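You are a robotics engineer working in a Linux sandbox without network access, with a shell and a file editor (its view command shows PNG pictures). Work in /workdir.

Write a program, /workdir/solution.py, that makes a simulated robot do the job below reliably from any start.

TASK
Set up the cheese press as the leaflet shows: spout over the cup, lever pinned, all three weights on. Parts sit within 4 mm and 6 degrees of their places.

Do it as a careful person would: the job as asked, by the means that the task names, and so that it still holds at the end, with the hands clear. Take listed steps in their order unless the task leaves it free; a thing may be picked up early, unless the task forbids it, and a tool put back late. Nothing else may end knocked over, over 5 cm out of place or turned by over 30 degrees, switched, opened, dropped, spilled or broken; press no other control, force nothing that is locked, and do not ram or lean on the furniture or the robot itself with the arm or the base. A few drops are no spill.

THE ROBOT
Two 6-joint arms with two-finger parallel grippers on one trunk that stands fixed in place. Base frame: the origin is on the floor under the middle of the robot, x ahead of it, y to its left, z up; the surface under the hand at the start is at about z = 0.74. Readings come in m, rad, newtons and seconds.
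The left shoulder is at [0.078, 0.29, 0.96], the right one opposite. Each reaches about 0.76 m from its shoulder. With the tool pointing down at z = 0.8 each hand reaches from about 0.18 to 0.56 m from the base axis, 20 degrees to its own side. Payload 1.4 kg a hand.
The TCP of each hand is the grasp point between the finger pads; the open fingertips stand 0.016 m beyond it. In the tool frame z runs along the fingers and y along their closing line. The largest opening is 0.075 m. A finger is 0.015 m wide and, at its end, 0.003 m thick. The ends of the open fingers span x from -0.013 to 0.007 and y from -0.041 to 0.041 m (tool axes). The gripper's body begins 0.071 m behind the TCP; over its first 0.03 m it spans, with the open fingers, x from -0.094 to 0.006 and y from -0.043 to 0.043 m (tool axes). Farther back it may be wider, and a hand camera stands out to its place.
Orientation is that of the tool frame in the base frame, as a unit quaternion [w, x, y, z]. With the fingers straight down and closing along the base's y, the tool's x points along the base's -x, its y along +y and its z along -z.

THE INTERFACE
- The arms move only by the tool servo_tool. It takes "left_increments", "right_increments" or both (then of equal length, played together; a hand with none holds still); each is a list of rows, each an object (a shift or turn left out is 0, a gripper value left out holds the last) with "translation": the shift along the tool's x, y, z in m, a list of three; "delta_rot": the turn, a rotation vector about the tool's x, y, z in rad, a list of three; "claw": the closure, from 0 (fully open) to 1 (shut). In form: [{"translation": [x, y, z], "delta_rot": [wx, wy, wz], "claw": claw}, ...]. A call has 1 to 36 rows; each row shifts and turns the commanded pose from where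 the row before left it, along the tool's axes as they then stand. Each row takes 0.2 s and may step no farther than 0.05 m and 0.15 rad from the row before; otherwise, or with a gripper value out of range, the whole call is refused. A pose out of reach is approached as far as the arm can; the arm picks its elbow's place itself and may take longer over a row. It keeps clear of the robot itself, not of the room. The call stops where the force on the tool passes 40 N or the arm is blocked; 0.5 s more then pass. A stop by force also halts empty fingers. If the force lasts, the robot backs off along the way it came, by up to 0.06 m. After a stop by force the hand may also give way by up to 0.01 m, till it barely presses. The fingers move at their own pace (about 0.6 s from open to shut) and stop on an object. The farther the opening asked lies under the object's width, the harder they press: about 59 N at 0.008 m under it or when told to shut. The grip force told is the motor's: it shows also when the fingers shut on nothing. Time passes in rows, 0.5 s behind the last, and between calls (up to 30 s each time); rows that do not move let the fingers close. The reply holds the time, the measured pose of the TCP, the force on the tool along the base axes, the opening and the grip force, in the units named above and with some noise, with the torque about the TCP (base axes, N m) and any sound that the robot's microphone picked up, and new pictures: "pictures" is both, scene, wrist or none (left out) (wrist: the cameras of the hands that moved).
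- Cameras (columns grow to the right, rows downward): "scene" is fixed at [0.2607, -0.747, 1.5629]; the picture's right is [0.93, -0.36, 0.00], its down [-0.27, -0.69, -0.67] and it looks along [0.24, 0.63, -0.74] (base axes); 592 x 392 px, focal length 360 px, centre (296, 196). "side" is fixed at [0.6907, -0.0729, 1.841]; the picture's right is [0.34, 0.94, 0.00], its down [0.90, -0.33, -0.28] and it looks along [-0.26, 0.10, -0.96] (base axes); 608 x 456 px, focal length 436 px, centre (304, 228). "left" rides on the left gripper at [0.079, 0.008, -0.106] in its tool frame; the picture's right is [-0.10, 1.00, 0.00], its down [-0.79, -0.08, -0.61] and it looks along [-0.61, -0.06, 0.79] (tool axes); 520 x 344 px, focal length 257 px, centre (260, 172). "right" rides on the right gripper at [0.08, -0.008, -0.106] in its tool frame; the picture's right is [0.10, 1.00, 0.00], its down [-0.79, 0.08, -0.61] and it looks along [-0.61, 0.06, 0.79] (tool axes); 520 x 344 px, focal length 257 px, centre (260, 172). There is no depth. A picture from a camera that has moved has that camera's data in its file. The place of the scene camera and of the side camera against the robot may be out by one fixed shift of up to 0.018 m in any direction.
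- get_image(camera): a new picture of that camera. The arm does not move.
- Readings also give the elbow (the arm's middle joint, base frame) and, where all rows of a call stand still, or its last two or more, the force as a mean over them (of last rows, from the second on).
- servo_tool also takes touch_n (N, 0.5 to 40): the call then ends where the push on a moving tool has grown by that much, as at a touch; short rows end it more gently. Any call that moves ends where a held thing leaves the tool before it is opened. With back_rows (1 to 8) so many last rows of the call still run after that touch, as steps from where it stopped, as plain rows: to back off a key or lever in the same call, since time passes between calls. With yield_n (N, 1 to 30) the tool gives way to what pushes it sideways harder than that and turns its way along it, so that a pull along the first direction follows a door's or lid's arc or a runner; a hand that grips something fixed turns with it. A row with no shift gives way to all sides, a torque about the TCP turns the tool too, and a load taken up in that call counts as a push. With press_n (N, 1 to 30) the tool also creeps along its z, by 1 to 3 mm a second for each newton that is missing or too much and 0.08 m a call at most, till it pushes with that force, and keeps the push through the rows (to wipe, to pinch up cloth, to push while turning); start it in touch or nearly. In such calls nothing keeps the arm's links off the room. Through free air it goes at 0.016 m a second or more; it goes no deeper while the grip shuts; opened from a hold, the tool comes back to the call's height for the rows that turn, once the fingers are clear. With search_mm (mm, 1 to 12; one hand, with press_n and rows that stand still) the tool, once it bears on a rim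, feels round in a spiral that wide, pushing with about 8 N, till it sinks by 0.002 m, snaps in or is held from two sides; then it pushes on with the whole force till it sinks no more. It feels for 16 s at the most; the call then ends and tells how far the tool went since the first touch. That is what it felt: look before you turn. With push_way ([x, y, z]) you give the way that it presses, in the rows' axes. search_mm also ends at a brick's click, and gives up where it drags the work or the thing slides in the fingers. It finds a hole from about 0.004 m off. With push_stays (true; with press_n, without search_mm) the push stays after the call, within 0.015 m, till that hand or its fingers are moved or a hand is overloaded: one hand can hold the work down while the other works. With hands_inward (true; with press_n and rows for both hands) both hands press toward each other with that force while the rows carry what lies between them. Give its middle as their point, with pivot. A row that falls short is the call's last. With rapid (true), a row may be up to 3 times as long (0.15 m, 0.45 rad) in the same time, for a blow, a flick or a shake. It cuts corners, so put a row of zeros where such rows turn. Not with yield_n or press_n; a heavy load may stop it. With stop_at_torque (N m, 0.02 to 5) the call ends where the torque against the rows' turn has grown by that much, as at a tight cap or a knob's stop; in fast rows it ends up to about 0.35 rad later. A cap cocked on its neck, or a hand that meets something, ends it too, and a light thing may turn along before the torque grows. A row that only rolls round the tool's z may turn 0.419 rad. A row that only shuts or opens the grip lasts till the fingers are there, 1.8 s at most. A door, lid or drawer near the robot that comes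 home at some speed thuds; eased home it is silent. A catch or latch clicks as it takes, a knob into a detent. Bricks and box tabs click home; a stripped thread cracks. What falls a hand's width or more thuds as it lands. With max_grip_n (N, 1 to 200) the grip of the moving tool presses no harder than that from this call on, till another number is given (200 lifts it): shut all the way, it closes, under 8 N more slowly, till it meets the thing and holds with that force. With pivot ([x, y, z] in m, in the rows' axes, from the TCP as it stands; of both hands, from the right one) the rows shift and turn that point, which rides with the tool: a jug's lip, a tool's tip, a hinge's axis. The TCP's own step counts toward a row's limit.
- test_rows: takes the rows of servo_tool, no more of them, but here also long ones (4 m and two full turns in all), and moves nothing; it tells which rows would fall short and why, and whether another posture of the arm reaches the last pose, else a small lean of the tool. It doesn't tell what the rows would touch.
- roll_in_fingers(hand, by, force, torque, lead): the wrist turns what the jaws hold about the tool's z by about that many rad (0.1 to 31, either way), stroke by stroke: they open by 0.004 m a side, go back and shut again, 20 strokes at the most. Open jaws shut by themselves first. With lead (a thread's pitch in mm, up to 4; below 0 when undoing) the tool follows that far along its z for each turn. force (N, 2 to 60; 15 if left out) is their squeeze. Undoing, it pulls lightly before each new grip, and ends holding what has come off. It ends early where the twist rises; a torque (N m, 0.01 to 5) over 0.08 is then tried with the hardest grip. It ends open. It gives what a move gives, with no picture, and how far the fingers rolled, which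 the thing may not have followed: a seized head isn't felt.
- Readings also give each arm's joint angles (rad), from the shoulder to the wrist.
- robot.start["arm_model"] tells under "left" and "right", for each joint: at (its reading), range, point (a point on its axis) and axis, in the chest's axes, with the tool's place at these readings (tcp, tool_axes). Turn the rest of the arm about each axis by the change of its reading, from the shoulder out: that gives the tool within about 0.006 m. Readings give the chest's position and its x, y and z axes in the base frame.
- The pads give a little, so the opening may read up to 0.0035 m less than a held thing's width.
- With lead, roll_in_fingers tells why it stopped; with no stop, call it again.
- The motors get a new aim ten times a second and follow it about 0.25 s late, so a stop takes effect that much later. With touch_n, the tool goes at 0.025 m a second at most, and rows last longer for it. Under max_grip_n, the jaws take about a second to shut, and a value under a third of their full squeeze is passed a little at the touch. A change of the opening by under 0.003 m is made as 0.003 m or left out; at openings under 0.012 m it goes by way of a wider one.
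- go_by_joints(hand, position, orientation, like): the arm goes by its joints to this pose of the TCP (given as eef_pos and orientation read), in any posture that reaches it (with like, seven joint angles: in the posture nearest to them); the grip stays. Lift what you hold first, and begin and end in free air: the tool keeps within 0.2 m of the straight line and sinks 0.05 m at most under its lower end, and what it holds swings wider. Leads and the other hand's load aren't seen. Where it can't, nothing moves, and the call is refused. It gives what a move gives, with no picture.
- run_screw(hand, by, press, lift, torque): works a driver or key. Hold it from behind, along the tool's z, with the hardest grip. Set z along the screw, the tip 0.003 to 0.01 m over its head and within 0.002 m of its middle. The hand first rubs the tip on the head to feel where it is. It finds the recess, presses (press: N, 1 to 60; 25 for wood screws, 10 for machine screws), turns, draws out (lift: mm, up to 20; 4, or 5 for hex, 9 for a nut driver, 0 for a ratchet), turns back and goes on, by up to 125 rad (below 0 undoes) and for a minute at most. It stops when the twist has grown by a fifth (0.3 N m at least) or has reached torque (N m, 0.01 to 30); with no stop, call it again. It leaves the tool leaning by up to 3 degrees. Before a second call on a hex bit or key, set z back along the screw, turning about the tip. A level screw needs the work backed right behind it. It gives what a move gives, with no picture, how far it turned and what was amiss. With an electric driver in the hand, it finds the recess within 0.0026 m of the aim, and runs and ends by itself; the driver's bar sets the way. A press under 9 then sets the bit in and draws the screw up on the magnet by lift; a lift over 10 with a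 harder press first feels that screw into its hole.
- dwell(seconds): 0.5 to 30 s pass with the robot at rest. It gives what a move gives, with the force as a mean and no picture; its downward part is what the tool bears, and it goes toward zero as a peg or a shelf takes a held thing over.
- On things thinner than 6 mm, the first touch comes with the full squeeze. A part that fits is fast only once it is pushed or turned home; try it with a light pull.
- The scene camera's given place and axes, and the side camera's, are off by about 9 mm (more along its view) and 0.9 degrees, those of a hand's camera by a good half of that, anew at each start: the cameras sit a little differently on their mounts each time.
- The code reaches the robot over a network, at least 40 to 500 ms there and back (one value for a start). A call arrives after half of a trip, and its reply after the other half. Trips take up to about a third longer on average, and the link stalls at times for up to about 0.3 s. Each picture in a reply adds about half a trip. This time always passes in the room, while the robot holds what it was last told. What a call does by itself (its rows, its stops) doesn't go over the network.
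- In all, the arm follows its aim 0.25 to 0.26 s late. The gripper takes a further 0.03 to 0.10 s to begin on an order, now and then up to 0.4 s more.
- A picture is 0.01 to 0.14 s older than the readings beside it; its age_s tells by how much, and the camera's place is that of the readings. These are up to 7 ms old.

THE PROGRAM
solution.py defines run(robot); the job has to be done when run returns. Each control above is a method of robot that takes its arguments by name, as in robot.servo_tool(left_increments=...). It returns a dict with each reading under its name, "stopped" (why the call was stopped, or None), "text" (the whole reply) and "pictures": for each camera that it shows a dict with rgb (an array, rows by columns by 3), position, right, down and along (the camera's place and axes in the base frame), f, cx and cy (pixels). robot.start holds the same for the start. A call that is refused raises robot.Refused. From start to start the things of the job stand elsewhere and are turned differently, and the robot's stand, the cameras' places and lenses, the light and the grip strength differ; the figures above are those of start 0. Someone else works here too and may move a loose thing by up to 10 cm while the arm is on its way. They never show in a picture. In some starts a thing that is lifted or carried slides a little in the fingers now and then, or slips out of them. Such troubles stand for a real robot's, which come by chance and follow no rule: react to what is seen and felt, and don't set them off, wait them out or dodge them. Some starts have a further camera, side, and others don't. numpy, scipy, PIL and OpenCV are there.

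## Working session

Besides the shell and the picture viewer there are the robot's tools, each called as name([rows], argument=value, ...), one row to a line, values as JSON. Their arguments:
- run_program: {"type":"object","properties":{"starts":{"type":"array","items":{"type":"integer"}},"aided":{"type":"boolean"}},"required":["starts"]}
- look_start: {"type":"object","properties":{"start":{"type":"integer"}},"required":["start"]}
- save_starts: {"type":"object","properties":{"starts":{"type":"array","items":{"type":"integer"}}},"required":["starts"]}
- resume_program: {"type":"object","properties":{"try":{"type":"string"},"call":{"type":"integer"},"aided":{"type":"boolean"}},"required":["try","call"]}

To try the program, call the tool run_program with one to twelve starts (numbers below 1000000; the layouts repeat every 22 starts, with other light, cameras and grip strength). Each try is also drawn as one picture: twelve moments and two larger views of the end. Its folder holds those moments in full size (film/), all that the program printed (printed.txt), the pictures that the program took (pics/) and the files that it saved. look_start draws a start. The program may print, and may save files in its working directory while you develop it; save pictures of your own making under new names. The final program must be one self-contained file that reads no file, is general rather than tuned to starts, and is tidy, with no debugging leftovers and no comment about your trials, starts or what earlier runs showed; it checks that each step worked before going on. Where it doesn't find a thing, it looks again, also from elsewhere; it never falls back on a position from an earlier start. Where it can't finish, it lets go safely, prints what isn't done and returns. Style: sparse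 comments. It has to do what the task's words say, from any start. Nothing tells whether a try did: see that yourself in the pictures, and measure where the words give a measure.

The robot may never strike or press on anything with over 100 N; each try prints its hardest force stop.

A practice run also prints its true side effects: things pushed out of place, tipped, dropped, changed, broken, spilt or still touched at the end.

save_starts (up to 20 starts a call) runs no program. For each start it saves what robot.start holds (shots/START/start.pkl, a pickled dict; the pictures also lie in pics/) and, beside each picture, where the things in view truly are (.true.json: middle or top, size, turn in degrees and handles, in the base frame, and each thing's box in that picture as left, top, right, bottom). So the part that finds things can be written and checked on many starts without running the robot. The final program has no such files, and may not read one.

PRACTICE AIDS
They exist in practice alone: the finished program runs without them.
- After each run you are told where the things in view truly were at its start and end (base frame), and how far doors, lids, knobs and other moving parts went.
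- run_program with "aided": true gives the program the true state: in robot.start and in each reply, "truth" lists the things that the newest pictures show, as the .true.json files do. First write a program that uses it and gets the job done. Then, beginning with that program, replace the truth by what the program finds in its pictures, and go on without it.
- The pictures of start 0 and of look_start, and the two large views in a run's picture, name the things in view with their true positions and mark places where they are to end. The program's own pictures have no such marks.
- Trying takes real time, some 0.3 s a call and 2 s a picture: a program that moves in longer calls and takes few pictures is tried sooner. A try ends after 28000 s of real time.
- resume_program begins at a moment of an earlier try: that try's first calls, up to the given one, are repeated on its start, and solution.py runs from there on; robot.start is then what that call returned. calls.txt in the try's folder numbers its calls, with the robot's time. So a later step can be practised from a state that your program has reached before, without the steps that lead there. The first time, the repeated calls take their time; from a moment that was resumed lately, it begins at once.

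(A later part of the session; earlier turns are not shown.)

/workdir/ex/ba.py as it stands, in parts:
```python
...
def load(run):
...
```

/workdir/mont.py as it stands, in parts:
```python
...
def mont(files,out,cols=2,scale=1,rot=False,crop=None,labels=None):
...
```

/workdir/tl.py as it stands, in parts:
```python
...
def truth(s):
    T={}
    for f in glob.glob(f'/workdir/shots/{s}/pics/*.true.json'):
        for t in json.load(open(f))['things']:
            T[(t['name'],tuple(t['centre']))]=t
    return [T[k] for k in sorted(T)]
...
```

```bash
cd /workdir; cat ex/kin.py; cat ex/eng.py
```

```text
import numpy as np, math
from scipy.spatial.transform import Rotation as Ro
def q2R(q): return Ro.from_quat([q[1],q[2],q[3],q[0]]).as_matrix()
def rv(v):
    v=np.asarray(v,float);a=math.sqrt(v@v)
    if a<1e-12: return np.eye(3)
    x,y,z=v/a;K=np.array([[0,-z,y],[z,0,-x],[-y,x,0]])
    return np.eye(3)+math.sin(a)*K+(1-math.cos(a))*K@K
def logR(R): return Ro.from_matrix(R).as_rotvec()
def Rx(a): c,s=math.cos(a),math.sin(a); return np.array([[1,0,0],[0,c,-s],[0,s,c]])
def Ry(a): c,s=math.cos(a),math.sin(a); return np.array([[c,0,s],[0,1,0],[-s,0,c]])
def Rz(a): c,s=math.cos(a),math.sin(a); return np.array([[c,-s,0],[s,c,0],[0,0,1]])
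DOWN=np.diag([-1.,1,-1])
def ori(yaw=0,pitch=0,roll=0): return Rz(math.radians(yaw))@Ry(-math.radians(pitch))@Rx(math.radians(roll))@DOWN
SG={'left':-1,'right':1}
LO=np.array([-2.583,-1.536,0.035,-1.536,0.035,-2.059]);HI=np.array([3.019,2.059,3.054,1.536,3.107,2.059])
H=math.pi/2;L2=0.264;L3=math.hypot(0.245,0.06);A3=math.atan2(0.245,0.06)
def fk(h,q):
    s=SG[h];R=Rz(s*q[0]);p=np.array([0.06,-0.3*s,0.96])+R@[0.02,0,0]
    R=R@Ry(q[1]);p=p+R@[0,0,L2]
    R=R@Ry(q[2]-H);p=p+R@[0.245,0,0.06]
    R=R@Ry(q[3]-H);p=p+R@[0,0,-0.074]
    R=R@Rx(-s*(q[4]-H))@Rz(-s*q[5])@DOWN
    return p+R@[0.044,0,0.1663],R
def ik(h,p,R):
    s=SG[h];w=p-R@[0.044,0,0.1663]-[0.06,-0.3*s,0.96]
    az=math.atan2(w[1],w[0]);M=Rz(-az)@R@DOWN
    b=math.asin(max(-1,min(1,-M[1,2])));a=math.atan2(M[0,2],M[2,2]);c=math.atan2(M[1,0],M[1,1])
    r=math.hypot(w[0],w[1])-0.02+0.074*math.sin(a);z=w[2]+0.074*math.cos(a)
    k=(r*r+z*z-L2*L2-L3*L3)/(2*L2*L3)
    if abs(k)>1: return None
    e=math.acos(k);q2=math.atan2(r,z)-math.atan2(L3*math.sin(e),L2+L3*k)
    q3=e-A3+H
    return np.array([s*az,q2,q3,a-q2-(q3-H)+H,H-s*b,-s*c])
def margin(q): return -1 if q is None else min((q-LO).min(),(HI-q).min())
def q6(r,h): return np.delete(r[h+'_joint angles'],2)
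import cv2
def pose(p=(0,0,0),R=None):
    T=np.eye(4);T[:3,3]=p
    if R is not None: T[:3,:3]=R
    return T
def inv(T): return pose(-T[:3,:3].T@T[:3,3],T[:3,:3].T)
def app(T,P): return P@T[:3,:3].T+T[:3,3]
AX={'z':np.eye(3),'y':np.array([[0,1,0],[0,0,1],[1,0,0.]]),'x':np.array([[0,0,1],[1,0,0],[0,1,0.]])}
class Box:
    def __init__(s,x,y,z,cut=False,top=0,n=None):
        b=np.array([(-v,v) if np.isscalar(v) else v for v in (x,y,z)],float)*1e-3
        s.lo,s.hi,s.cut,s.top=b[:,0],b[:,1],cut,top*1e-3
        s.N=np.r_[np.eye(3),-np.eye(3)];s.d=np.r_[s.hi,-s.lo]
    def sdf(s,P): return (P@s.N.T-s.d).max(1)
    def span(s,P,D,g):
        den=D@s.N.T;den=np.where(np.abs(den)<1e-9,1e-9,den);t=(s.d+g-P@s.N.T)/den
        return np.where(den<0,t,-9).max(1),np.where(den>0,t,9).min(1)
    def edges(s,ref,step):
        out=[]
        for a in range(3):
            b,c=(a+1)%3,(a+2)%3;n=max(2,int((ref.hi[a]-ref.lo[a])/step))
            t=s.lo[a]+(s.hi[a]-s.lo[a])*(np.arange(n)+.5)/n
            for sb in(-1,1):
                for sc in(-1,1):
                    P=np.zeros((n,3));P[:,a]=t;P[:,b]=(s.hi if sb>0 else s.lo)[b];P[:,c]=(s.hi if sc>0 else s.lo)[c]
                    if s.top and a!=2: 
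                        P[P[:,2]>s.hi[2]-1e-9,2]-=s.top
                    I=np.eye(3);out.append(np.c_[P,np.tile(np.r_[I[a],sb*I[b],sc*I[c]],(n,1))])
        return np.concatenate(out)
class Cyl:
    def __init__(s,r,z,c=(0,0),axis='z',cut=False,sides=0,phase=0,rims=True):
        s.r=r*1e-3;s.z=np.array((-z,z) if np.isscalar(z) else z,float)*1e-3;s.c=np.array([c[0],c[1],0])*1e-3;s.M=AX[axis];s.cut=cut;s.sides=sides;s.phase=phase;s.rims=rims
        k=sides or 20;a=phase+np.arange(k)*2*np.pi/k
        N=np.r_[np.c_[np.cos(a),np.sin(a),0*a],[[0,0,1],[0,0,-1]]]
        s.d=np.r_[np.full(k,s.r*(1 if sides or cut else math.cos(np.pi/k))),s.z[1],-s.z[0]]+N@s.c;s.N=N@s.M.T
    def sdf(s,P):
        if s.sides: return Box.sdf(s,P)
        Q=P@s.M-s.c;return np.maximum(np.hypot(Q[:,0],Q[:,1])-s.r,np.maximum(Q[:,2]-s.z[1],s.z[0]-Q[:,2]))
    def span(s,P,D,g):
        if s.sides: return Box.span(s,P,D,g)
        Q=P@s.M-s.c;D=D@s.M;a=D[:,0]**2+D[:,1]**2+1e-12;b=Q[:,0]*D[:,0]+Q[:,1]*D[:,1];c=Q[:,0]**2+Q[:,1]**2-(s.r+g)**2
        q=b*b-a*c;r=np.sqrt(np.maximum(q,0));dz=np.where(np.abs(D[:,2])<1e-9,1e-9,D[:,2]);u,v=(s.z[0]-g-Q[:,2])/dz,(s.z[1]+g-Q[:,2])/dz
        return np.where(q>0,np.maximum((-b-r)/a,np.minimum(u,v)),9),np.minimum((-b+r)/a,np.maximum(u,v))
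    def edges(s,ref,step):
        out=[]
        if s.sides:
            k=s.sides;w=math.tan(np.pi/k)
            for i in range(k):
                a=s.phase+i*2*np.pi/k;n1=np.array([math.cos(a),math.sin(a),0]);t=np.array([-n1[1],n1[0],0]);n2=Rz(2*np.pi/k)@n1
                n=max(2,int(2*w*ref.r/step));u=(np.arange(n)+.5)/n*2-1
                for z,sz in zip(s.z,(-1,1)): out.append(np.c_[s.c+s.r*(n1+np.outer(u*w,t))+[0,0,z],np.tile(np.r_[t,n1,0,0,sz],(n,1))])
                n=max(2,int(np.ptp(ref.z)/step));u=(np.arange(n)+.5)/n
                out.append(np.c_[s.c+s.r*(n1+w*t)+np.outer(s.z[0]+u*np.ptp(s.z),[0,0,1]),np.tile(np.r_[0,0,1,n1,n2],(n,1))])
        elif s.rims:
            n=max(12,int(2*np.pi*ref.r/step));a=np.arange(n)*2*np.pi/n;o=0*a;nr=np.c_[np.cos(a),np.sin(a),o]
            for z,sz in zip(s.z,(-1,1)): out.append(np.c_[s.c+s.r*nr+[0,0,z],-nr[:,1],nr[:,0],o,nr,o,o,o+sz])
        if not out: return np.zeros((0,12))
        return (np.concatenate(out).reshape(-1,4,3)@s.M.T).reshape(-1,12)
    def outline(s,ref,step,eye):
        if s.sides or s.cut: return np.zeros((0,12))
        e=s.M.T@eye-s.c;D=max(math.hypot(e[0],e[1]),1e-6);a0=math.atan2(e[1],e[0]);da=math.acos(min(1,s.r/D))
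        n=max(2,int(np.ptp(ref.z)/step));u=(np.arange(n)+.5)/n;out=[]
        for a in(a0-da,a0+da):
            nr=np.array([math.cos(a),math.sin(a),0])
            out.append(np.c_[s.c+s.r*nr+np.outer(s.z[0]+u*np.ptp(s.z),[0,0,1]),np.tile(np.r_[0,0,1,nr,nr],(n,1))])
        return (np.concatenate(out).reshape(-1,4,3)@s.M.T).reshape(-1,12)
class Shape:
    def __init__(s,prims,ref=None,step=0.003):
        s.prims=prims;s.ref=ref or s;s.step=step
        s.N=np.concatenate([p.N for p in prims]);s.d=np.concatenate([p.d for p in prims]);s.at=np.cumsum([0]+[len(p.d) for p in prims])[:-1]
        s.cut=np.array([p.cut for p in prims])
        E=np.concatenate([p.edges(q,step) for p,q in zip(prims,s.ref.prims)])
        if ref is None:
            P,n1,n2=E[:,:3],E[:,6:9],E[:,9:];flat=np.abs((n1*n2).sum(1))>0.1
            top=np.concatenate([np.full(len(p.edges(p,step)),getattr(p,'top',0)) for p in prims])
            P=P+np.outer(top*((n1[:,2]>.5)|(n2[:,2]>.5)),[0,0,1])
            cnt=sum(s.inside(P+4e-4*(a*n1+b*n2)).astype(int) for a in(-1,1) for b in(-1,1))
            s.keep=(cnt==1)|(cnt==3)|flat&(cnt>0);s.concave=(cnt==3)[s.keep]&~flat[s.keep]
            _,first=np.unique(np.round(E[s.keep][:,:3]/5e-4),axis=0,return_index=True)
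            s.keep=np.flatnonzero(s.keep)[first];s.concave=s.concave[first]
        s.E=E[s.ref.keep]
    def inside(s,P):
        I=np.stack([p.sdf(P) for p in s.prims],1)<0
        return I[:,~s.cut].any(1)&~I[:,s.cut].any(1)
    def blocked(s,P,eye,skip=0.002):
        D=eye-P;L=np.linalg.norm(D,axis=1,keepdims=True);D=D/L
        t=np.array([p.span(P,D,2e-4 if p.cut else -2e-4) for p in s.prims]);t0=np.maximum(t[:,0].T,skip);t1=np.minimum(t[:,1].T,L)
        a0,a1=t0[:,~s.cut],t1[:,~s.cut];hit=a1>a0
        for c in np.flatnonzero(s.cut): hit&=~((t0[:,c,None]<=a0+1e-4)&(t1[:,c,None]>=a1-1e-4))
        return hit.any(1)
    def samples(s,eye):
        O=[p.outline(q,s.step,eye) for p,q in zip(s.prims,s.ref.prims) if isinstance(p,Cyl)]
        return np.concatenate([s.E]+O)
class Pic:
    def __init__(s,p,name=''):
        s.rgb=p['rgb'];s.f,s.c=p['f'],np.array([p['cx'],p['cy']])-0.5;s.name=name
        U,_,V=np.linalg.svd(np.c_[p['right'],p['down'],p['along']]);s.T0=pose(p['position'],U@V);s.T=s.T0.copy()
        s.img=cv2.GaussianBlur(s.rgb.astype(np.float32),(0,0),0.6);s.mask=None
    def proj(s,Pc): return s.c+s.f*Pc[...,:2]/np.maximum(Pc[...,2:],1e-3)
def visible(pic,objs,k):
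    sh,T=objs[k];eye=app(inv(T),pic.T[:3,3]);S=sh.samples(eye);W=app(T,S[:,:3]);Pc=app(inv(pic.T),W);uv=pic.proj(Pc);h,w=pic.rgb.shape[:2]
    ok=(Pc[:,2]>0.03)&(uv[:,0]>3)&(uv[:,0]<w-4)&(uv[:,1]>3)&(uv[:,1]<h-4)
    i=np.flatnonzero(ok)
    if pic.mask is not None: i=i[~pic.mask[uv[i,1].astype(int),uv[i,0].astype(int)]]
    for k2,(s2,T2) in objs.items():
        if len(i): Ti=inv(T2);i=i[~s2.blocked(app(Ti,W[i]),app(Ti,pic.T[:3,3]),0.0015)]
    return S,i
def project(pic,T,S):
    M=inv(pic.T)@T;Pc=app(M,S[:,:3]);uv=pic.proj(Pc);t=pic.proj(Pc+1e-4*S[:,3:6]@M[:3,:3].T)-uv;t/=np.linalg.norm(t,axis=1,keepdims=True)+1e-12
    return Pc,uv,np.c_[-t[:,1],t[:,0]]
def profiles(pic,uv,n,L,h=0.5):
    d=np.arange(-L-1,L+1.01,h);t=np.c_[n[:,1],-n[:,0]];acc=0
    for o in(-1,0,1):
        X=(uv+o*t)[:,None]+d[None,:,None]*n[:,None];X=X.astype(np.float32)
        acc=acc+cv2.remap(pic.img,X[...,0],X[...,1],cv2.INTER_LINEAR,borderMode=cv2.BORDER_REPLICATE)/3
    k=int(round(1/h));G=(acc[:,2*k:]-acc[:,:-2*k])/2
    return d[k:-k],np.linalg.norm(G,axis=2)
def search(pic,uv,n,L,sig):
    d,G=profiles(pic,uv,n,L)
    pk=(G[:,1:-1]>=G[:,:-2])&(G[:,1:-1]>G[:,2:])
    sc=np.where(pk,np.minimum(G[:,1:-1],25)*np.exp(-.5*(d[1:-1]/sig)**2)*(G[:,1:-1]>5),0);j=sc.argmax(1)+1;r=np.arange(len(j))
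    a,b,c=G[r,j-1],G[r,j],G[r,j+1];off=d[j]+0.25*(a-c)/np.minimum(a-2*b+c,-1e-6)
    return off,np.where(sc.max(1)>0,np.minimum(b/15,1),0)
def overlay(pic,objs,scale=2,rot=True,keys=None):
    im=cv2.resize(pic.rgb,None,fx=scale,fy=scale,interpolation=cv2.INTER_CUBIC)
    for k in keys or objs:
        S,i=visible(pic,objs,k)
        if len(i):
            _,uv,_=project(pic,objs[k][1],S[i])
            for u,v in (uv+.5)*scale-.5: cv2.circle(im,(int(u*16),int(v*16)),18,(0,255,255),-1,cv2.LINE_AA,4)
    return np.ascontiguousarray(im[::-1,::-1]) if rot else im

def skew(P):
    K=np.zeros(P.shape[:-1]+(3,3));K[...,0,1]=-P[...,2];K[...,0,2]=P[...,1];K[...,1,2]=-P[...,0];return K-np.swapaxes(K,-1,-2)
def dproj(pic,Pc):
    J=np.zeros((len(Pc),2,3));J[:,0,0]=J[:,1,1]=1;J[:,:,2]=-Pc[:,:2]/Pc[:,2:];return J*(pic.f/Pc[:,2])[:,None,None]
def camjac(pic,Pc):
    return dproj(pic,Pc)@np.concatenate([np.broadcast_to(-np.eye(3),(len(Pc),3,3)),skew(Pc)],2)
def step(T,x): return T@pose(x[:3],rv(x[3:]))
def scoremaps(pic):
    if not hasattr(pic,'maps'):
        gx=cv2.Sobel(pic.img,cv2.CV_32F,1,0)/8;gy=cv2.Sobel(pic.img,cv2.CV_32F,0,1)/8
        xx,yy,xy=(gx*gx).sum(2),(gy*gy).sum(2),(gx*gy).sum(2);M=[]
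        for a in np.arange(8)*np.pi/8:
            c,s=math.cos(a),math.sin(a);g=np.sqrt(np.maximum(c*c*xx+s*s*yy+2*c*s*xy,0));o=np.sqrt(np.maximum(s*s*xx+c*c*yy-2*c*s*xy,0))
            M.append(np.clip((g-1.7*o-3)/15,0,1))
        pic.maps={}
        for r in(1,3,6):
            k=cv2.getStructuringElement(cv2.MORPH_ELLIPSE,(2*r+1,)*2)
            A=np.stack([cv2.GaussianBlur(cv2.dilate(m,k),(0,0),r*.7) for m in M]);A=A-0.7*np.stack([cv2.GaussianBlur(a,(0,0),12) for a in A])
            if pic.mask is not None: A[:,pic.mask]=0.15
            pic.maps[r]=np.pad(A,((0,0),(1,1),(1,1)),constant_values=0.15)
    return pic.maps
def coarse(pic,uv,n,J,w,rng,N=3000,gain=60):
    maps=scoremaps(pic);b=np.round(np.arctan2(n[:,1],n[:,0])/(np.pi/8)).astype(int)%8;h,wd=pic.rgb.shape[:2];w=w/w.sum()
    def sc(X,r):
        U=uv[None]+(X@J.reshape(-1,J.shape[2]).T).reshape(len(X),-1,2)+1.5
        return gain*maps[r][b,np.clip(U[...,1],0,h+1).astype(int),np.clip(U[...,0],0,wd+1).astype(int)]@w-.5*(X*X).sum(1)
    _,sv,V=np.linalg.svd(J.reshape(-1,J.shape[2])/math.sqrt(len(uv)),full_matrices=False)
    X=rng.standard_normal((N,J.shape[2]))*1.1
    for r,px,keep in((6,4,150),(6,3,100),(3,2,60),(3,1.5,40),(1,1,20),(1,.6,10)):
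        X=X[np.argsort(-sc(X,r))[:keep]];Y=np.repeat(X,800//keep,0)
        X=np.r_[X,Y+(rng.standard_normal((len(Y),len(sv)))*np.minimum(px/sv,0.5))@V]
    s=sc(X,1);return X[s.argmax()],s.max()
def gather(pic,objs,keys=None):
    out=[]
    for k in keys or objs:
        S,i=visible(pic,objs,k)
        if len(i)>4:
            Pc,uv,n=project(pic,objs[k][1],S[i]);t=pic.f*0.003/Pc[:,2]
            out.append((k,i,Pc,uv,n,np.minimum(t/3,1)))
    return out
def fitcam(pic,objs,rng,search_first=True):
    if search_first:
        G=gather(pic,objs);Pc,uv,n,w=[np.concatenate([g[j] for g in G]) for j in(2,3,4,5)]
        i=rng.choice(len(uv),min(300,len(uv)),replace=False,p=w/w.sum())
        A=np.zeros((6,6));A[:3,:3]=np.eye(3)*0.006;A[3:,3:]=np.eye(3)*0.045;A[:3,3:]=skew(np.array([0,0,0.066]))*0.045
        x,s=coarse(pic,uv[i],n[i],camjac(pic,Pc[i])@A,np.ones(len(i)),rng,gain=150);pic.T=step(pic.T,A@x)
    for L in(6,4,3,3,2,2):
        G=gather(pic,objs);Pc,uv,n,w=[np.concatenate([g[j] for g in G]) for j in(2,3,4,5)]
        off,c=search(pic,uv,n,L,L*.7);J=(n[:,None]@camjac(pic,Pc))[:,0];x=np.zeros(6)
        for it in range(4):
            W=w*c/(1+((off-J@x)/(L/3))**2)**2;x=np.linalg.solve(J.T@(J*W[:,None])+np.diag([1e4]*3+[400]*3),J.T@(W*off))
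        pic.T=step(pic.T,x)
    return (w*c*(np.abs(off-J@x)<1)).sum()/w.sum()
```

```bash
cd /workdir; cat ex/mod.py; cat ex/D.json; cat ex/lib1.py; cat tl.py mont.py; cat solution.py
```

```text
D0=dict(bx=135,by=85,b0=16,b1=46,px=92,sh=146,nx=12,ny=18,slot=8,sz=172,hz=190,hr=4.5,mx=13,my=19,fx=115,fw=18,fy=85,
 stud=46,studr=3.5,studh=7,seat=-112,seatw=36,seaty=-148,seath=3,ringo=33,ringi=28.5,ringh=6,
 tx=12,ty=18,tz=20,gsh=120,gsz=146,gslot=8,gnx=12,gny=18,
 hx=92,hw=13,hy=19,cw=10,
 pw=9,pz=44,psz=56,pslot=8,
 lh=-151,lv=150,lhr=4.5,lvr=4.5,
 head=26,pinr=4,
 sr=4,stubr=4,sc0=18,sc1=21,scr=20,
 wr=26,wh=15.5,whr=5.5,
 fr=39,fh=12,kr=14,kh=34,
 cr=27,c0=0,cf=4,ci=24,ch=34,
 mr=44,mi=40,mh=60,curd=40,
 pr=60,pi=58,ph=20,spw=10,sp0=3,sp1=14,pst=35,pf=3,pstr=3,psth=9,spl=100)
def prims(D):
    d=type('D',(),D)
    B=[Box(d.bx,d.by,(d.b0,d.b1)),Box((-d.px-17,-d.px+17),23,(d.b1,d.sh)),Box((-d.px-d.nx,-d.px+d.nx),d.ny,(d.sh,d.sz))]
    B+=[Box((-d.px-d.nx,-d.px+d.nx),y,(d.sz,208),top=2) for y in((-d.ny,-d.slot),(d.slot,d.ny))]
    B+=[Cyl(d.hr,(-d.ny,-d.slot),(d.hz,-d.px),'y',True),Cyl(d.hr,(d.slot,d.ny),(d.hz,-d.px),'y',True),Box((d.px-d.mx,d.px+d.mx),d.my,(d.b0+5,d.b1),True)]
    B+=[Box((s*d.fx-d.fw,s*d.fx+d.fw),d.fy,(0,d.b0)) for s in(-1,1)]
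    B+=[Cyl(d.studr,(d.b1,d.b1+d.studh),(a*d.stud,b*d.stud),rims=False) for a in(-1,1) for b in(-1,1)]
    B+=[Box(d.seatw,(d.seaty,-70),(0,d.seath)),Cyl(d.ringo,(d.seath,d.ringh),(0,d.seat)),Cyl(d.ringi,(d.seath,d.ringh),(0,d.seat),cut=True)]
    return {'base':B,
     'post':[Box(d.tx,d.ty,(0,d.tz)),Box(17,23,(d.tz,d.gsh)),Box(d.gnx,d.gny,(d.gsh,d.gsz))]+[Box(d.gnx,y,(d.gsz,182),top=2) for y in((-d.gny,-d.gslot),(d.gslot,d.gny))],
     'bar':[Box(118,26,(0,18)),Box(d.cw,d.cw,(0,18),True)]+[Box((s*d.hx-d.hw,s*d.hx+d.hw),d.hy,(0,18),True) for s in(-1,1)],
     'plunger':[Box(d.pw,d.pw,(0,d.pz)),Box(11,17,(d.pz,d.psz))]+[Box(11,y,(d.psz,80),top=2) for y in((-17,-d.pslot),(d.pslot,17))],
     'lever':[Box(163,7,(0,20)),Cyl(d.lhr,7,(10,d.lh),'y',True),Cyl(d.lvr,(0,20),(d.lv,0),cut=True)],
     'pin':[Cyl(9,(-33,-33+d.head),(9,0),'y',sides=6,phase=np.pi/6),Cyl(d.pinr,(-33+d.head,33),(9,0),'y')],
     'spindle':[Cyl(d.stubr,(0,d.sc0)),Cyl(d.scr,(d.sc0,d.sc1)),Cyl(d.sr,(d.sc1,80))],
     'weight':[Cyl(d.wr,(0,d.wh)),Cyl(d.whr,(0,d.wh),cut=True)],
     'follower':[Cyl(d.fr,(0,d.fh)),Cyl(d.kr,(d.fh,d.kh))],
     'cup':[Cyl(d.cr,(d.c0,d.ch)),Cyl(d.ci,(d.cf,d.ch),cut=True)],
     'mold':[Cyl(d.mr,(0,d.mh)),Cyl(d.mi,(d.curd,d.mh),cut=True)],
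     'pan':[Cyl(d.pr,(0,d.ph)),Cyl(d.pi,(d.pf,d.ph),cut=True),Box(d.spw,(-d.spl,-58),(d.sp0,d.sp1)),Box(d.spw-1.5,(-d.spl,-50),(d.pf,d.ph),True)]+[Cyl(d.pstr,(d.pf,d.psth),(a*d.pst,b*d.pst),rims=False) for a in(-1,1) for b in(-1,1)],
    }
NAME={'cheese press base':'base','guide post':'post','cross bar':'bar','plunger':'plunger','press lever':'lever','pivot pin':'pin','weight spindle':'spindle','iron weight':'weight','follower':'follower','whey cup':'cup','curd mold':'mold','drip pan':'pan'}
def true_poses(things):
    out={};n=0
    for t in things:
        k=NAME.get(t['name'])
        if not k: continue
        R=Rz(math.radians(t['yaw']));off={'base':[0,-0.0315,0],'pan':[0,-0.02,0]}.get(k,[0,0,0])
        T=pose(np.array(t['centre'])-R@(np.array(off)+[0,0,t['size'][2]/2]),R)
        if abs(T[2,3]-0.74)<0.0011: T[2,3]=0.74
        if k=='weight': k+=str(n);n+=1
        out[k]=T
    return out
{"bx": 134.93867628972575, "by": 80, "b0": 18, "b1": 47.6, "px": 90, "sh": 139.7, "nx": 11, "ny": 17, "slot": 7.5, "sz": 166, "hz": 187, "hr": 4.4, "mx": 11.75, "my": 17.7, "fx": 112, "fw": 17.5, "fy": 85, "stud": 46.2, "studr": 4, "studh": 6.99999999999662, "seat": -113, "seatw": 36, "seaty": -148, "seath": 5.482963175956578, "ringo": 31.437780167991317, "ringi": 27.323962897806016, "ringh": 9.70217394159671, "tx": 10.52380665686877, "ty": 16.930697786242057, "tz": 23.36773760465815, "gsh": 114.60686726175403, "gsz": 146.54964675636555, "gslot": 7.367311531624146, "gnx": 11.20748763710446, "gny": 17.093059873652248, "hx": 90.0746320885214, "hw": 11.770345804198554, "hy": 17.85666882453313, "cw": 10.680282350040182, "pw": 9.972985478121295, "pz": 43.99867824568802, "psz": 53.79856141663968, "pslot": 7.547411405863381, "lh": -146, "lv": 145, "lhr": 4.4, "lvr": 4.5, "head": 24.266260101726868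, "pinr": 3.5536371568442386, "sr": 4.344915731521439, "stubr": 3.847057302598019, "sc0": 19, "sc1": 22, "scr": 20, "wr": 25.915551142969647, "wh": 14.386475700889182, "whr": 5.411060981069323, "fr": 38.06933028957582, "fh": 11.915556343997297, "kr": 15.936800123621904, "kh": 33.213137838521405, "cr": 27.012240507712672, "c0": 0.5, "cf": 5.212144107053844, "ci": 25.086966624301407, "ch": 33.671188506355335, "mr": 44.32374745750699, "mi": 41.23465878216338, "mh": 58.84089335434822, "curd": 35.54529886647806, "pr": 60.263577430632935, "pi": 58.01082447433159, "ph": 19.121444718156376, "spw": 10.037479293074536, "sp0": 1.8456320390365566, "sp1": 11.000577442306335, "pst": 34.23983248842166, "pf": 2.915127639089052, "pstr": 3.001809396609424, "psth": 9.00000000000455, "spl": 100.28757470665549}import pickle
CAM={'left':(np.array([0.079,0.008,-0.106]),np.array([[-0.0975,0.995,0],[-0.79,-0.077,-0.608],[-0.605,-0.059,0.794]]).T),
     'right':(np.array([0.0794,-0.008,-0.106]),np.array([[0.0975,0.995,0],[-0.79,0.077,-0.608],[-0.605,0.059,0.794]]).T)}
def viewpose(h,tgt,d,R,v=90,u=260):
    c,M=CAM[h];ray=M@[(u-260)/257.3,(v-172)/257.3,1];ray/=np.linalg.norm(ray)
    return np.array(tgt)-R@(c+d*ray)
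class B:
    def __init__(s,robot):
        s.r=robot; s.last=robot.start; s.log=[('start',robot.start)]
        s.cmd={h:s.pose(h) for h in SG}
    def pose(s,h): return np.array(s.last[h+'_eef_pos']),q2R(s.last[h+'_orientation'])
    def go(s,h,p,R,tag='',claw=None,still=1,**k):
        p=np.array(p,float);p0,R0=s.cmd[h];qa=ik(h,p0,R0);qb=ik(h,p,R)
        if margin(qb)<0.03: print('unreachable',tag,h,p,qb);return None
        n=max(1,int(math.ceil(max(np.linalg.norm(p-p0)/0.03,np.abs(qb-qa).max()/0.09,np.linalg.norm(logR(R0.T@R))/0.1))))
        rows=[]
        for i in range(1,n+1):
            p1,R1=fk(h,qa+(qb-qa)*i/n);rows.append({'translation':(R0.T@(p1-p0)).tolist(),'delta_rot':logR(R0.T@R1).tolist()});p0,R0=p1,R1
        if claw is not None: rows[0]['claw']=claw
        rows+=[{}]*still
        while len(rows)>36: s.r.servo_tool(**{h+'_increments':rows[:30]});rows=rows[30:]
        r=s.r.servo_tool(**{h+'_increments':rows},**k);s.last=r;s.cmd[h]=(p,R);r['cmd']=dict(s.cmd);s.log.append((tag,r))
        p1,R1=s.pose(h)
        print(len(s.log)-1,tag,h,'err mm',np.round((p1-p)*1e3,1),'deg',np.round(np.degrees(logR(R1@R.T)),1),r['stopped'],'F',r[h+'_contact_force'],'t',r['clock'],[x for x in r if 'reach' in x])
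        if r['stopped']: s.cmd[h]=s.pose(h)
        return r
    def save(s): pickle.dump(s.log,open('log.pkl','wb'))
import json,pickle,glob,numpy as np
def start(s): return pickle.load(open(f'/workdir/shots/{s}/start.pkl','rb'))
def truth(s):
    T={}
    for f in glob.glob(f'/workdir/shots/{s}/pics/*.true.json'):
        for t in json.load(open(f))['things']:
            T[(t['name'],tuple(t['centre']))]=t
    return [T[k] for k in sorted(T)]
def ray(p,uv):
    d=p['along']+p['right']*(uv[0]-p['cx'])/p['f']+p['down']*(uv[1]-p['cy'])/p['f']
    return np.array(p['position']),d/np.linalg.norm(d)
def tri(rs):
    A=sum(np.eye(3)-np.outer(d,d) for o,d in rs); b=sum((np.eye(3)-np.outer(d,d))@o for o,d in rs)
    return np.linalg.solve(A,b)
import sys
from PIL import Image, ImageDraw
def mont(files,out,cols=2,scale=1,rot=False,crop=None,labels=None):
    ims=[]
    for i,f in enumerate(files):
        im=Image.open(f).convert('RGB') if isinstance(f,str) else Image.fromarray(f)
        if crop: im=im.crop(crop)
        if rot: im=im.transpose(Image.ROTATE_180)
        if scale!=1: im=im.resize((int(im.width*scale),int(im.height*scale)),Image.LANCZOS)
        lab=labels[i] if labels else (f.split('/')[-1] if isinstance(f,str) else str(i))
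        ImageDraw.Draw(im).text((3,3),lab,fill=(255,0,255)); ims.append(im)
    w=max(i.width for i in ims);h=max(i.height for i in ims)
    M=Image.new('RGB',(w*cols,h*((len(ims)+cols-1)//cols)))
    for i,im in enumerate(ims): M.paste(im,((i%cols)*w,(i//cols)*h))
    M.save(out)
if __name__=='__main__':
    mont(sys.argv[4:],sys.argv[1],int(sys.argv[2]),float(sys.argv[3]))
import numpy as np, math
from scipy.spatial.transform import Rotation as Ro
def q2R(q): return Ro.from_quat([q[1],q[2],q[3],q[0]]).as_matrix()
def rv(v):
    v=np.asarray(v,float);a=math.sqrt(v@v)
    if a<1e-12: return np.eye(3)
    x,y,z=v/a;K=np.array([[0,-z,y],[z,0,-x],[-y,x,0]])
    return np.eye(3)+math.sin(a)*K+(1-math.cos(a))*K@K
def logR(R): return Ro.from_matrix(R).as_rotvec()
def Rx(a): c,s=math.cos(a),math.sin(a); return np.array([[1,0,0],[0,c,-s],[0,s,c]])
def Ry(a): c,s=math.cos(a),math.sin(a); return np.array([[c,0,s],[0,1,0],[-s,0,c]])
def Rz(a): c,s=math.cos(a),math.sin(a); return np.array([[c,-s,0],[s,c,0],[0,0,1]])
DOWN=np.diag([-1.,1,-1])
def ori(yaw=0,pitch=0,roll=0): return Rz(math.radians(yaw))@Ry(-math.radians(pitch))@Rx(math.radians(roll))@DOWN
SG={'left':-1,'right':1}
LO=np.array([-2.583,-1.536,0.035,-1.536,0.035,-2.059]);HI=np.array([3.019,2.059,3.054,1.536,3.107,2.059])
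H=math.pi/2;L2=0.264;L3=math.hypot(0.245,0.06);A3=math.atan2(0.245,0.06)
def fk(h,q):
    s=SG[h];R=Rz(s*q[0]);p=np.array([0.06,-0.3*s,0.96])+R@[0.02,0,0]
    R=R@Ry(q[1]);p=p+R@[0,0,L2]
    R=R@Ry(q[2]-H);p=p+R@[0.245,0,0.06]
    R=R@Ry(q[3]-H);p=p+R@[0,0,-0.074]
    R=R@Rx(-s*(q[4]-H))@Rz(-s*q[5])@DOWN
    return p+R@[0.044,0,0.1663],R
def ik(h,p,R):
    s=SG[h];w=p-R@[0.044,0,0.1663]-[0.06,-0.3*s,0.96]
    az=math.atan2(w[1],w[0]);M=Rz(-az)@R@DOWN
    b=math.asin(max(-1,min(1,-M[1,2])));a=math.atan2(M[0,2],M[2,2]);c=math.atan2(M[1,0],M[1,1])
    r=math.hypot(w[0],w[1])-0.02+0.074*math.sin(a);z=w[2]+0.074*math.cos(a)
    k=(r*r+z*z-L2*L2-L3*L3)/(2*L2*L3)
    if abs(k)>1: return None
    e=math.acos(k);q2=math.atan2(r,z)-math.atan2(L3*math.sin(e),L2+L3*k)
    q3=e-A3+H
    return np.array([s*az,q2,q3,a-q2-(q3-H)+H,H-s*b,-s*c])
def margin(q): return -1 if q is None else min((q-LO).min(),(HI-q).min())
def q6(r,h): return np.delete(r[h+'_joint angles'],2)
import pickle
CAM={'left':(np.array([0.079,0.008,-0.106]),np.array([[-0.0975,0.995,0],[-0.79,-0.077,-0.608],[-0.605,-0.059,0.794]]).T),
     'right':(np.array([0.0794,-0.008,-0.106]),np.array([[0.0975,0.995,0],[-0.79,0.077,-0.608],[-0.605,0.059,0.794]]).T)}
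def viewpose(h,tgt,d,R,v=90,u=260):
    c,M=CAM[h];ray=M@[(u-260)/257.3,(v-172)/257.3,1];ray/=np.linalg.norm(ray)
    return np.array(tgt)-R@(c+d*ray)
class B:
    def __init__(s,robot):
        s.r=robot; s.last=robot.start; s.log=[('start',robot.start)]
        s.cmd={h:s.pose(h) for h in SG}
    def pose(s,h): return np.array(s.last[h+'_eef_pos']),q2R(s.last[h+'_orientation'])
    def go(s,h,p,R,tag='',claw=None,still=1,**k):
        p=np.array(p,float);p0,R0=s.cmd[h];qa=ik(h,p0,R0);qb=ik(h,p,R)
        if margin(qb)<0.03: print('unreachable',tag,h,p,qb);return None
        n=max(1,int(math.ceil(max(np.linalg.norm(p-p0)/0.03,np.abs(qb-qa).max()/0.09,np.linalg.norm(logR(R0.T@R))/0.1))))
        rows=[]
        for i in range(1,n+1):
            p1,R1=fk(h,qa+(qb-qa)*i/n);rows.append({'translation':(R0.T@(p1-p0)).tolist(),'delta_rot':logR(R0.T@R1).tolist()});p0,R0=p1,R1
        if claw is not None: rows[0]['claw']=claw
        rows+=[{}]*still
        while len(rows)>36: s.r.servo_tool(**{h+'_increments':rows[:30]});rows=rows[30:]
        r=s.r.servo_tool(**{h+'_increments':rows},**k);s.last=r;s.cmd[h]=(p,R);r['cmd']=dict(s.cmd);s.log.append((tag,r))
        p1,R1=s.pose(h)
        print(len(s.log)-1,tag,h,'err mm',np.round((p1-p)*1e3,1),'deg',np.round(np.degrees(logR(R1@R.T)),1),r['stopped'],'F',r[h+'_contact_force'],'t',r['clock'],[x for x in r if 'reach' in x])
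        if r['stopped']: s.cmd[h]=s.pose(h)
        return r
    def save(s): pickle.dump(s.log,open('log.pkl','wb'))
def run(robot):
    b=B(robot);rng=np.random.default_rng(1)
    T={t['name']:t for t in robot.start['truth']};c=np.array(T['cheese press base']['centre'])+[0.0315,0,-0.03]
    b.go('left',[0.30,0.42,0.99],ori(20,10))
    for h in('right','left'):
        s=SG[h]
        for w in(0,0.35,0.7,1): b.go(h,[0.33,-0.42*s,0.97],ori(-10*s,-5),'claw',claw=w,still=3,pictures='wrist')
        b.go(h,[0.33,-0.35*s,1.0],ori(0,10),'',claw=0)
        n=0
        az=math.degrees(math.atan2(c[1]+0.3*s,c[0]-0.06))
        while n<16:
            R=ori(az+rng.uniform(-50,50),rng.uniform(0,50),rng.uniform(-25,25))
            p=viewpose(h,c+[0,-0.02*s,0],rng.uniform(0.24,0.33),R,v=rng.uniform(70,130))
            if p[2]<0.985 or p[0]<0.3 or p[1]*s>0.15 or margin(ik(h,p,R))<0.1: continue
            b.go(h,p,R,'rand',pictures='wrist');n+=1
        R=ori(az-10*s,30)
        p=c+[-0.10,-0.10*s,0.17]
        b.go(h,p,R,'small',pictures='wrist')
        for ax in range(3):
            for d in(1,1,2,-1,-1,-1,-3):
                p=p+np.eye(3)[ax]*d*1e-3;b.go(h,p,R,'small',still=0,pictures='wrist')
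        b.go(h,[0.30,-0.42*s,0.99],ori(-20*s,10))
    b.save()
```

View /workdir/start0/pics/000_scene.png

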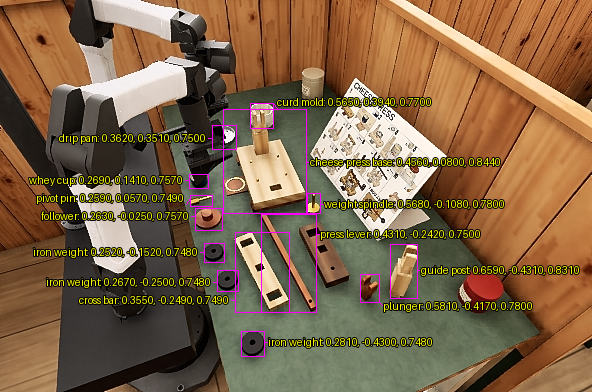

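View /workdir/start0/pics/000_side.png

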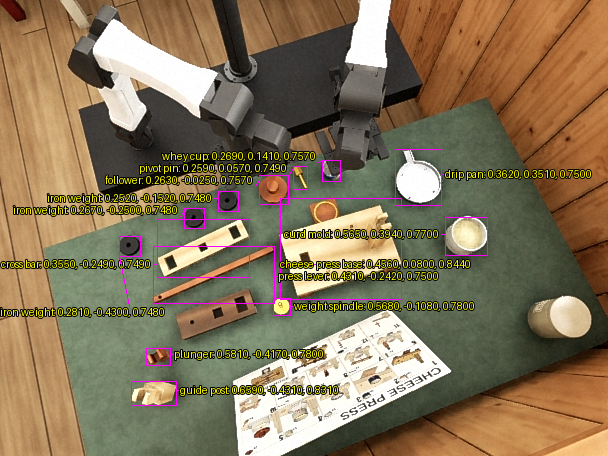

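```bash
cd /workdir; ls v | head -80; ls shots; ls runs runs/*; python -c "
import tl
for s in range(22):
    T=tl.truth(s)
    print(s,' '.join('%s(%.3f,%.3f,%d%s)'%(t['name'].split()[-1][:5],t['centre'][0],t['centre'][1],t['yaw'],(',T%d'%t['tilt']) if t.get('tilt') else '') for t in T))
" | cut -c1-420; which gcc cc g++ clang; python -c "import numba" ; python -c "import mujoco"; pip list 2>/dev/null | head -50
```

```text
a.png
b.png
m0.png
m1.png
m2.png
0
1
10
1000
1001
1002
1003
11
12
13
14
15
16
17
18
19
2
20
21
22
26
29
3
31
38
4
40
5
6
60
62
7
8
9
runs:
003_start0
004_start0
005_start0
005_start14
005_start5

runs/003_start0:
calls.txt
film
film.png
log.pkl
pics
printed.txt
solution.py

runs/004_start0:
calls.txt
film
film.png
log.pkl
pics
printed.txt
solution.py

runs/005_start0:
calls.txt
film
film.png
log.pkl
pics
printed.txt
solution.py

runs/005_start14:
calls.txt
film
film.png
log.pkl
pics
printed.txt
solution.py

runs/005_start5:
calls.txt
film
film.png
log.pkl
pics
printed.txt
solution.py
0 base(0.456,0.080,-93) bar(0.355,-0.249,-84) mold(0.565,0.394,-19) pan(0.362,0.351,-96) follo(0.263,-0.025,-35) post(0.659,-0.431,-35) weigh(0.252,-0.152,-16) weigh(0.267,-0.250,-92) weigh(0.281,-0.430,-65) pin(0.259,0.057,-86) plung(0.581,-0.417,13) lever(0.431,-0.242,-86) spind(0.568,-0.108,150) cup(0.269,0.141,34)
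1 base(0.533,0.123,-86) bar(0.413,-0.184,-90) mold(0.515,0.338,10) pan(0.362,0.412,162) follo(0.319,0.055,102) post(0.662,-0.091,-5) weigh(0.305,-0.417,84) weigh(0.313,-0.216,26) weigh(0.680,-0.241,10) pin(0.531,0.437,-59) plung(0.308,-0.302,-169) lever(0.491,-0.217,-86) spind(0.392,-0.374,156) cup(0.333,0.263,-60)
2 base(0.574,0.016,-91) bar(0.467,-0.324,99) mold(0.568,0.238,179) pan(0.413,0.308,-80) follo(0.382,-0.109,16) post(0.626,-0.170,-78) weigh(0.365,-0.274,-40) weigh(0.375,-0.536,99) weigh(0.497,-0.540,95) pin(0.373,0.146,-159) plung(0.743,-0.345,108) lever(0.558,-0.309,-88) spind(0.618,-0.247,-13) cup(0.708,0.315,113)
3 base(0.494,0.160,-90) bar(0.410,-0.253,104) mold(0.593,0.442,-89) pan(0.420,0.449,159) follo(0.305,0.013,44) post(0.656,0.059,-109) weigh(0.290,-0.349,84) weigh(0.307,0.182,96) weigh(0.558,-0.364,70) pin(0.397,0.225,-107) plung(0.590,-0.032,-86) lever(0.490,-0.182,-90) spind(0.688,-0.246,-78) cup(0.305,0.264,-96)
4 base(0.494,0.060,-90) bar(0.434,-0.289,89) mold(0.463,0.286,108) pan(0.320,0.298,2) follo(0.335,-0.007,-105) post(0.682,0.037,-74) weigh(0.327,-0.165,-131) weigh(0.329,-0.489,66) weigh(0.343,-0.272,136) pin(0.450,0.448,54) plung(0.633,-0.421,-51) lever(0.520,-0.277,-90) spind(0.681,-0.331,-84,T105) cup(0.317,0.127,168)
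5 base(0.460,-0.020,-93) bar(0.377,-0.379,-96) mold(0.577,0.266,-70) pan(0.350,0.277,-154) follo(0.274,-0.135,103) post(0.519,-0.533,-108) weigh(0.261,-0.305,-103) weigh(0.280,-0.419,113) weigh(0.303,-0.557,45) pin(0.221,0.094,2) plung(0.614,0.034,167) lever(0.453,-0.362,-85) spind(0.601,-0.228,77) cup(0.289,0.080,-78)
6 base(0.542,0.053,-89) bar(0.477,-0.297,-90) mold(0.663,0.382,55) pan(0.484,0.474,96) follo(0.356,-0.038,-24) post(0.710,0.014,11) weigh(0.381,-0.142,52) weigh(0.390,-0.457,47) weigh(0.536,-0.129,178) pin(0.344,0.109,102) plung(0.619,-0.376,-120) lever(0.567,-0.353,-92) spind(0.666,-0.451,-160) cup(0.373,0.258,64)
7 base(0.515,0.125,-90) bar(0.415,-0.230,-90) mold(0.618,0.423,-24) pan(0.403,0.428,136) follo(0.337,0.010,-70) post(0.681,-0.350,-131) weigh(0.315,-0.299,-31) weigh(0.340,-0.112,-102) weigh(0.346,-0.444,168) pin(0.334,0.121,-95) plung(0.511,-0.070,85) lever(0.518,-0.302,89) spind(0.680,-0.275,72,T105) cup(0.350,0.233,-83)
8 base(0.468,0.126,-89) bar(0.323,-0.221,-94) mold(0.680,0.322,38) pan(0.299,0.423,52) follo(0.243,0.026,-77) post(0.441,-0.378,158) weigh(0.211,-0.305,179) weigh(0.230,-0.174,-80) weigh(0.303,-0.460,-142) pin(0.534,0.356,-161) plung(0.566,-0.190,168) lever(0.392,-0.214,-91) spind(0.570,-0.120,-116) cup(0.233,0.223,-107)
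9 base(0.483,0.096,-79) bar(0.367,-0.269,-91) mold(0.720,0.334,22) pan(0.373,0.443,-143) follo(0.257,-0.061,24) post(0.362,-0.112,77) weigh(0.289,-0.228,57) weigh(0.364,-0.458,165) weigh(0.506,-0.124,-160) pin(0.523,0.331,4) plung(0.268,-0.150,171) lever(0.440,-0.265,-91) spind(0.625,-0.216,-42,T105) cup(0.261,0.123,152)
10 base(0.528,0.140,-96) bar(0.437,-0.162,93) mold(0.640,0.432,128) pan(0.456,0.470,-18) follo(0.337,-0.010,-87) post(0.647,-0.087,-134) weigh(0.325,-0.289,-114) weigh(0.337,-0.123,50) weigh(0.584,-0.389,-115) pin(0.323,0.090,68) plung(0.362,-0.390,-31) lever(0.523,-0.236,-90) spind(0.735,-0.277,153) cup(0.323,0.230,-84)
11 base(0.510,0.056,-88) bar(0.417,-0.403,94) mold(0.580,0.382,-78) pan(0.407,0.429,-25) follo(0.314,-0.070,-91) post(0.553,-0.134,159) weigh(0.311,-0.271,-77) weigh(0.312,-0.376,162) weigh(0.353,-0.178,17) pin(0.494,0.257,172) plung(0.440,-0.194,-130) lever(0.495,-0.264,-93) spind(0.799,-0.270,72) cup(0.333,0.171,-97)
12 base(0.553,0.128,-95) bar(0.398,-0.210,82) mold(0.505,0.398,125) pan(0.317,0.376,-179) follo(0.360,0.047,2) post(0.568,-0.063,-4) weigh(0.314,-0.179,-1) weigh(0.342,-0.417,54) weigh(0.631,-0.406,-57) pin(0.318,0.143,-34) plung(0.651,-0.128,-141) lever(0.496,-0.240,-95) spind(0.642,-0.277,-55) cup(0.368,0.245,172)
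13 base(0.605,-0.010,-90) bar(0.530,-0.306,-90) mold(0.718,0.380,125) pan(0.492,0.368,158) follo(0.413,-0.177,-150) post(0.686,-0.452,61) weigh(0.396,-0.364,-84) weigh(0.435,0.114,-35) weigh(0.447,-0.500,-146) pin(0.422,-0.035,99) plung(0.770,-0.028,29) lever(0.585,-0.369,-92) spind(0.756,-0.223,85) cup(0.573,0.202,-26)
14 base(0.503,-0.029,-93) bar(0.439,-0.396,-90) mold(0.677,0.227,44) pan(0.498,0.253,-27) follo(0.327,-0.163,-101) post(0.551,-0.222,170) weigh(0.306,-0.288,-85) weigh(0.324,-0.403,-33) weigh(0.393,-0.581,61) pin(0.321,-0.042,-4) plung(0.665,-0.443,164) lever(0.494,-0.372,-92) spind(0.651,-0.220,81) cup(0.319,0.102,65)
15 base(0.559,0.139,-88) bar(0.434,-0.298,-101) mold(0.688,0.356,-18) pan(0.495,0.552,132) follo(0.363,0.109,117) post(0.743,-0.177,39) weigh(0.338,-0.297,-77) weigh(0.381,-0.090,-158) weigh(0.471,-0.121,37) pin(0.386,0.284,70) plung(0.598,-0.059,99) lever(0.543,-0.191,-92) spind(0.714,-0.038,-69) cup(0.421,0.359,5)
16 base(0.612,0.001,-97) bar(0.532,-0.420,-89) mold(0.698,0.279,0) pan(0.478,0.267,-58) follo(0.409,-0.057,24) post(0.542,-0.434,-180,T92) weigh(0.408,-0.283,-103) weigh(0.427,-0.376,-80) weigh(0.451,-0.201,-169) pin(0.554,0.146,-92) plung(0.640,-0.224,-138) lever(0.583,-0.391,-90) spind(0.453,-0.449,-54,T46) cup(0.408,0.108,-105)
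17 base(0.479,0.087,-93) bar(0.421,-0.220,-98) mold(0.640,0.360,-7) pan(0.387,0.391,-126) follo(0.296,0.127,97) post(0.659,0.016,20) weigh(0.312,-0.364,-53) weigh(0.317,-0.225,-70) weigh(0.419,-0.484,100) pin(0.319,0.262,-74) plung(0.402,-0.370,82) lever(0.497,-0.233,-92) spind(0.768,-0.151,-55) cup(0.657,0.247,-122)
18 base(0.554,0.144,-95) bar(0.438,-0.188,-93) mold(0.576,0.494,-137) pan(0.372,0.503,-100) follo(0.359,0.046,-105) post(0.445,-0.092,0,T92) weigh(0.325,-0.085,-62) weigh(0.330,-0.322,172) weigh(0.354,-0.163,-3) pin(0.338,0.153,0) plung(0.664,-0.106,143) lever(0.490,-0.182,-90) spind(0.443,-0.367,-104) cup(0.356,0.258,-65)
19 base(0.444,-0.040,-90) bar(0.371,-0.397,-89) mold(0.526,0.334,116) pan(0.334,0.294,171) follo(0.244,-0.105,-151) post(0.529,-0.219,-45) weigh(0.280,-0.355,92) weigh(0.284,-0.244,-97) weigh(0.338,-0.580,120) pin(0.426,0.152,95) plung(0.583,-0.368,-39) lever(0.426,-0.362,-90) spind(0.642,-0.529,103) cup(0.274,0.053,-58)
20 base(0.587,0.154,-98) bar(0.467,-0.241,-93) mold(0.571,0.476,110) pan(0.399,0.432,145) follo(0.341,-0.029,60) post(0.733,-0.233,46) weigh(0.371,-0.429,-94) weigh(0.382,-0.219,53) weigh(0.466,-0.054,164) pin(0.370,0.154,-41) plung(0.666,-0.086,74) lever(0.533,-0.244,-89) spind(0.597,-0.408,-152) cup(0.373,0.277,-88)
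21 base(0.509,0.016,-92) bar(0.357,-0.319,-88) mold(0.641,0.301,155) pan(0.335,0.344,52) follo(0.297,-0.060,4) post(0.594,-0.196,111) weigh(0.243,-0.514,-91) weigh(0.260,-0.367,173) weigh(0.277,-0.225,-15) pin(0.377,-0.161,-106) plung(0.574,-0.396,-175) lever(0.437,-0.378,-86) spind(0.358,-0.488,79) cup(0.320,0.136,-129)which: no gcc in (/usr/local/sbin:/usr/local/bin:/usr/sbin:/usr/bin:/sbin:/bin)
which: no cc in (/usr/local/sbin:/usr/local/bin:/usr/sbin:/usr/bin:/sbin:/bin)
which: no g++ in (/usr/local/sbin:/usr/local/bin:/usr/sbin:/usr/bin:/sbin:/bin)
which: no clang in (/usr/local/sbin:/usr/local/bin:/usr/sbin:/usr/bin:/sbin:/bin)
Traceback (most recent call last):
  File "<string>", line 1, in <module>
    import numba
ModuleNotFoundError: No module named 'numba'
```

```bash
cd /workdir; python - <<'E'
import pickle,numpy as np
from mont import mont
L=pickle.load(open('runs/004_start0/log.pkl','rb'))
ims=[];labs=[]
for i,(t,r) in enumerate(L):
    for k,p in r.get('pictures',{}).items():
        if k in('left','right'): ims.append(p['rgb']);labs.append(f'{i} {t} {k}')
print(labs)
mont(ims[2:14],'v/m0.png',3,0.9,rot=True,labels=labs[2:14])
E
```

```text
['0 start right', '0 start left', '2 follower right', '3 follower right', '4 follower right', '5 pin right', '6 pin right', '7 weight right', '8 weight right', '9 weight right', '10 bar right', '11 bar right', '12 bar right', '13 bar right', '14 leverR right', '15 leverL right', '16 leverL right', '18 spindle right', '19 spindle right', '21 plunger right', '22 plunger right', '24 post right', '25 post right', '28 base right', '29 mortise right', '32 pan left', '33 pan left', '34 pan left', '35 pan left', '37 mold left', '38 mold left', '41 cup left', '42 cup left', '43 seat left', '44 seat left', '46 fix left', '47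 fix left', '48 fix left', '49 base left', '50 base left', '51 base left']
```

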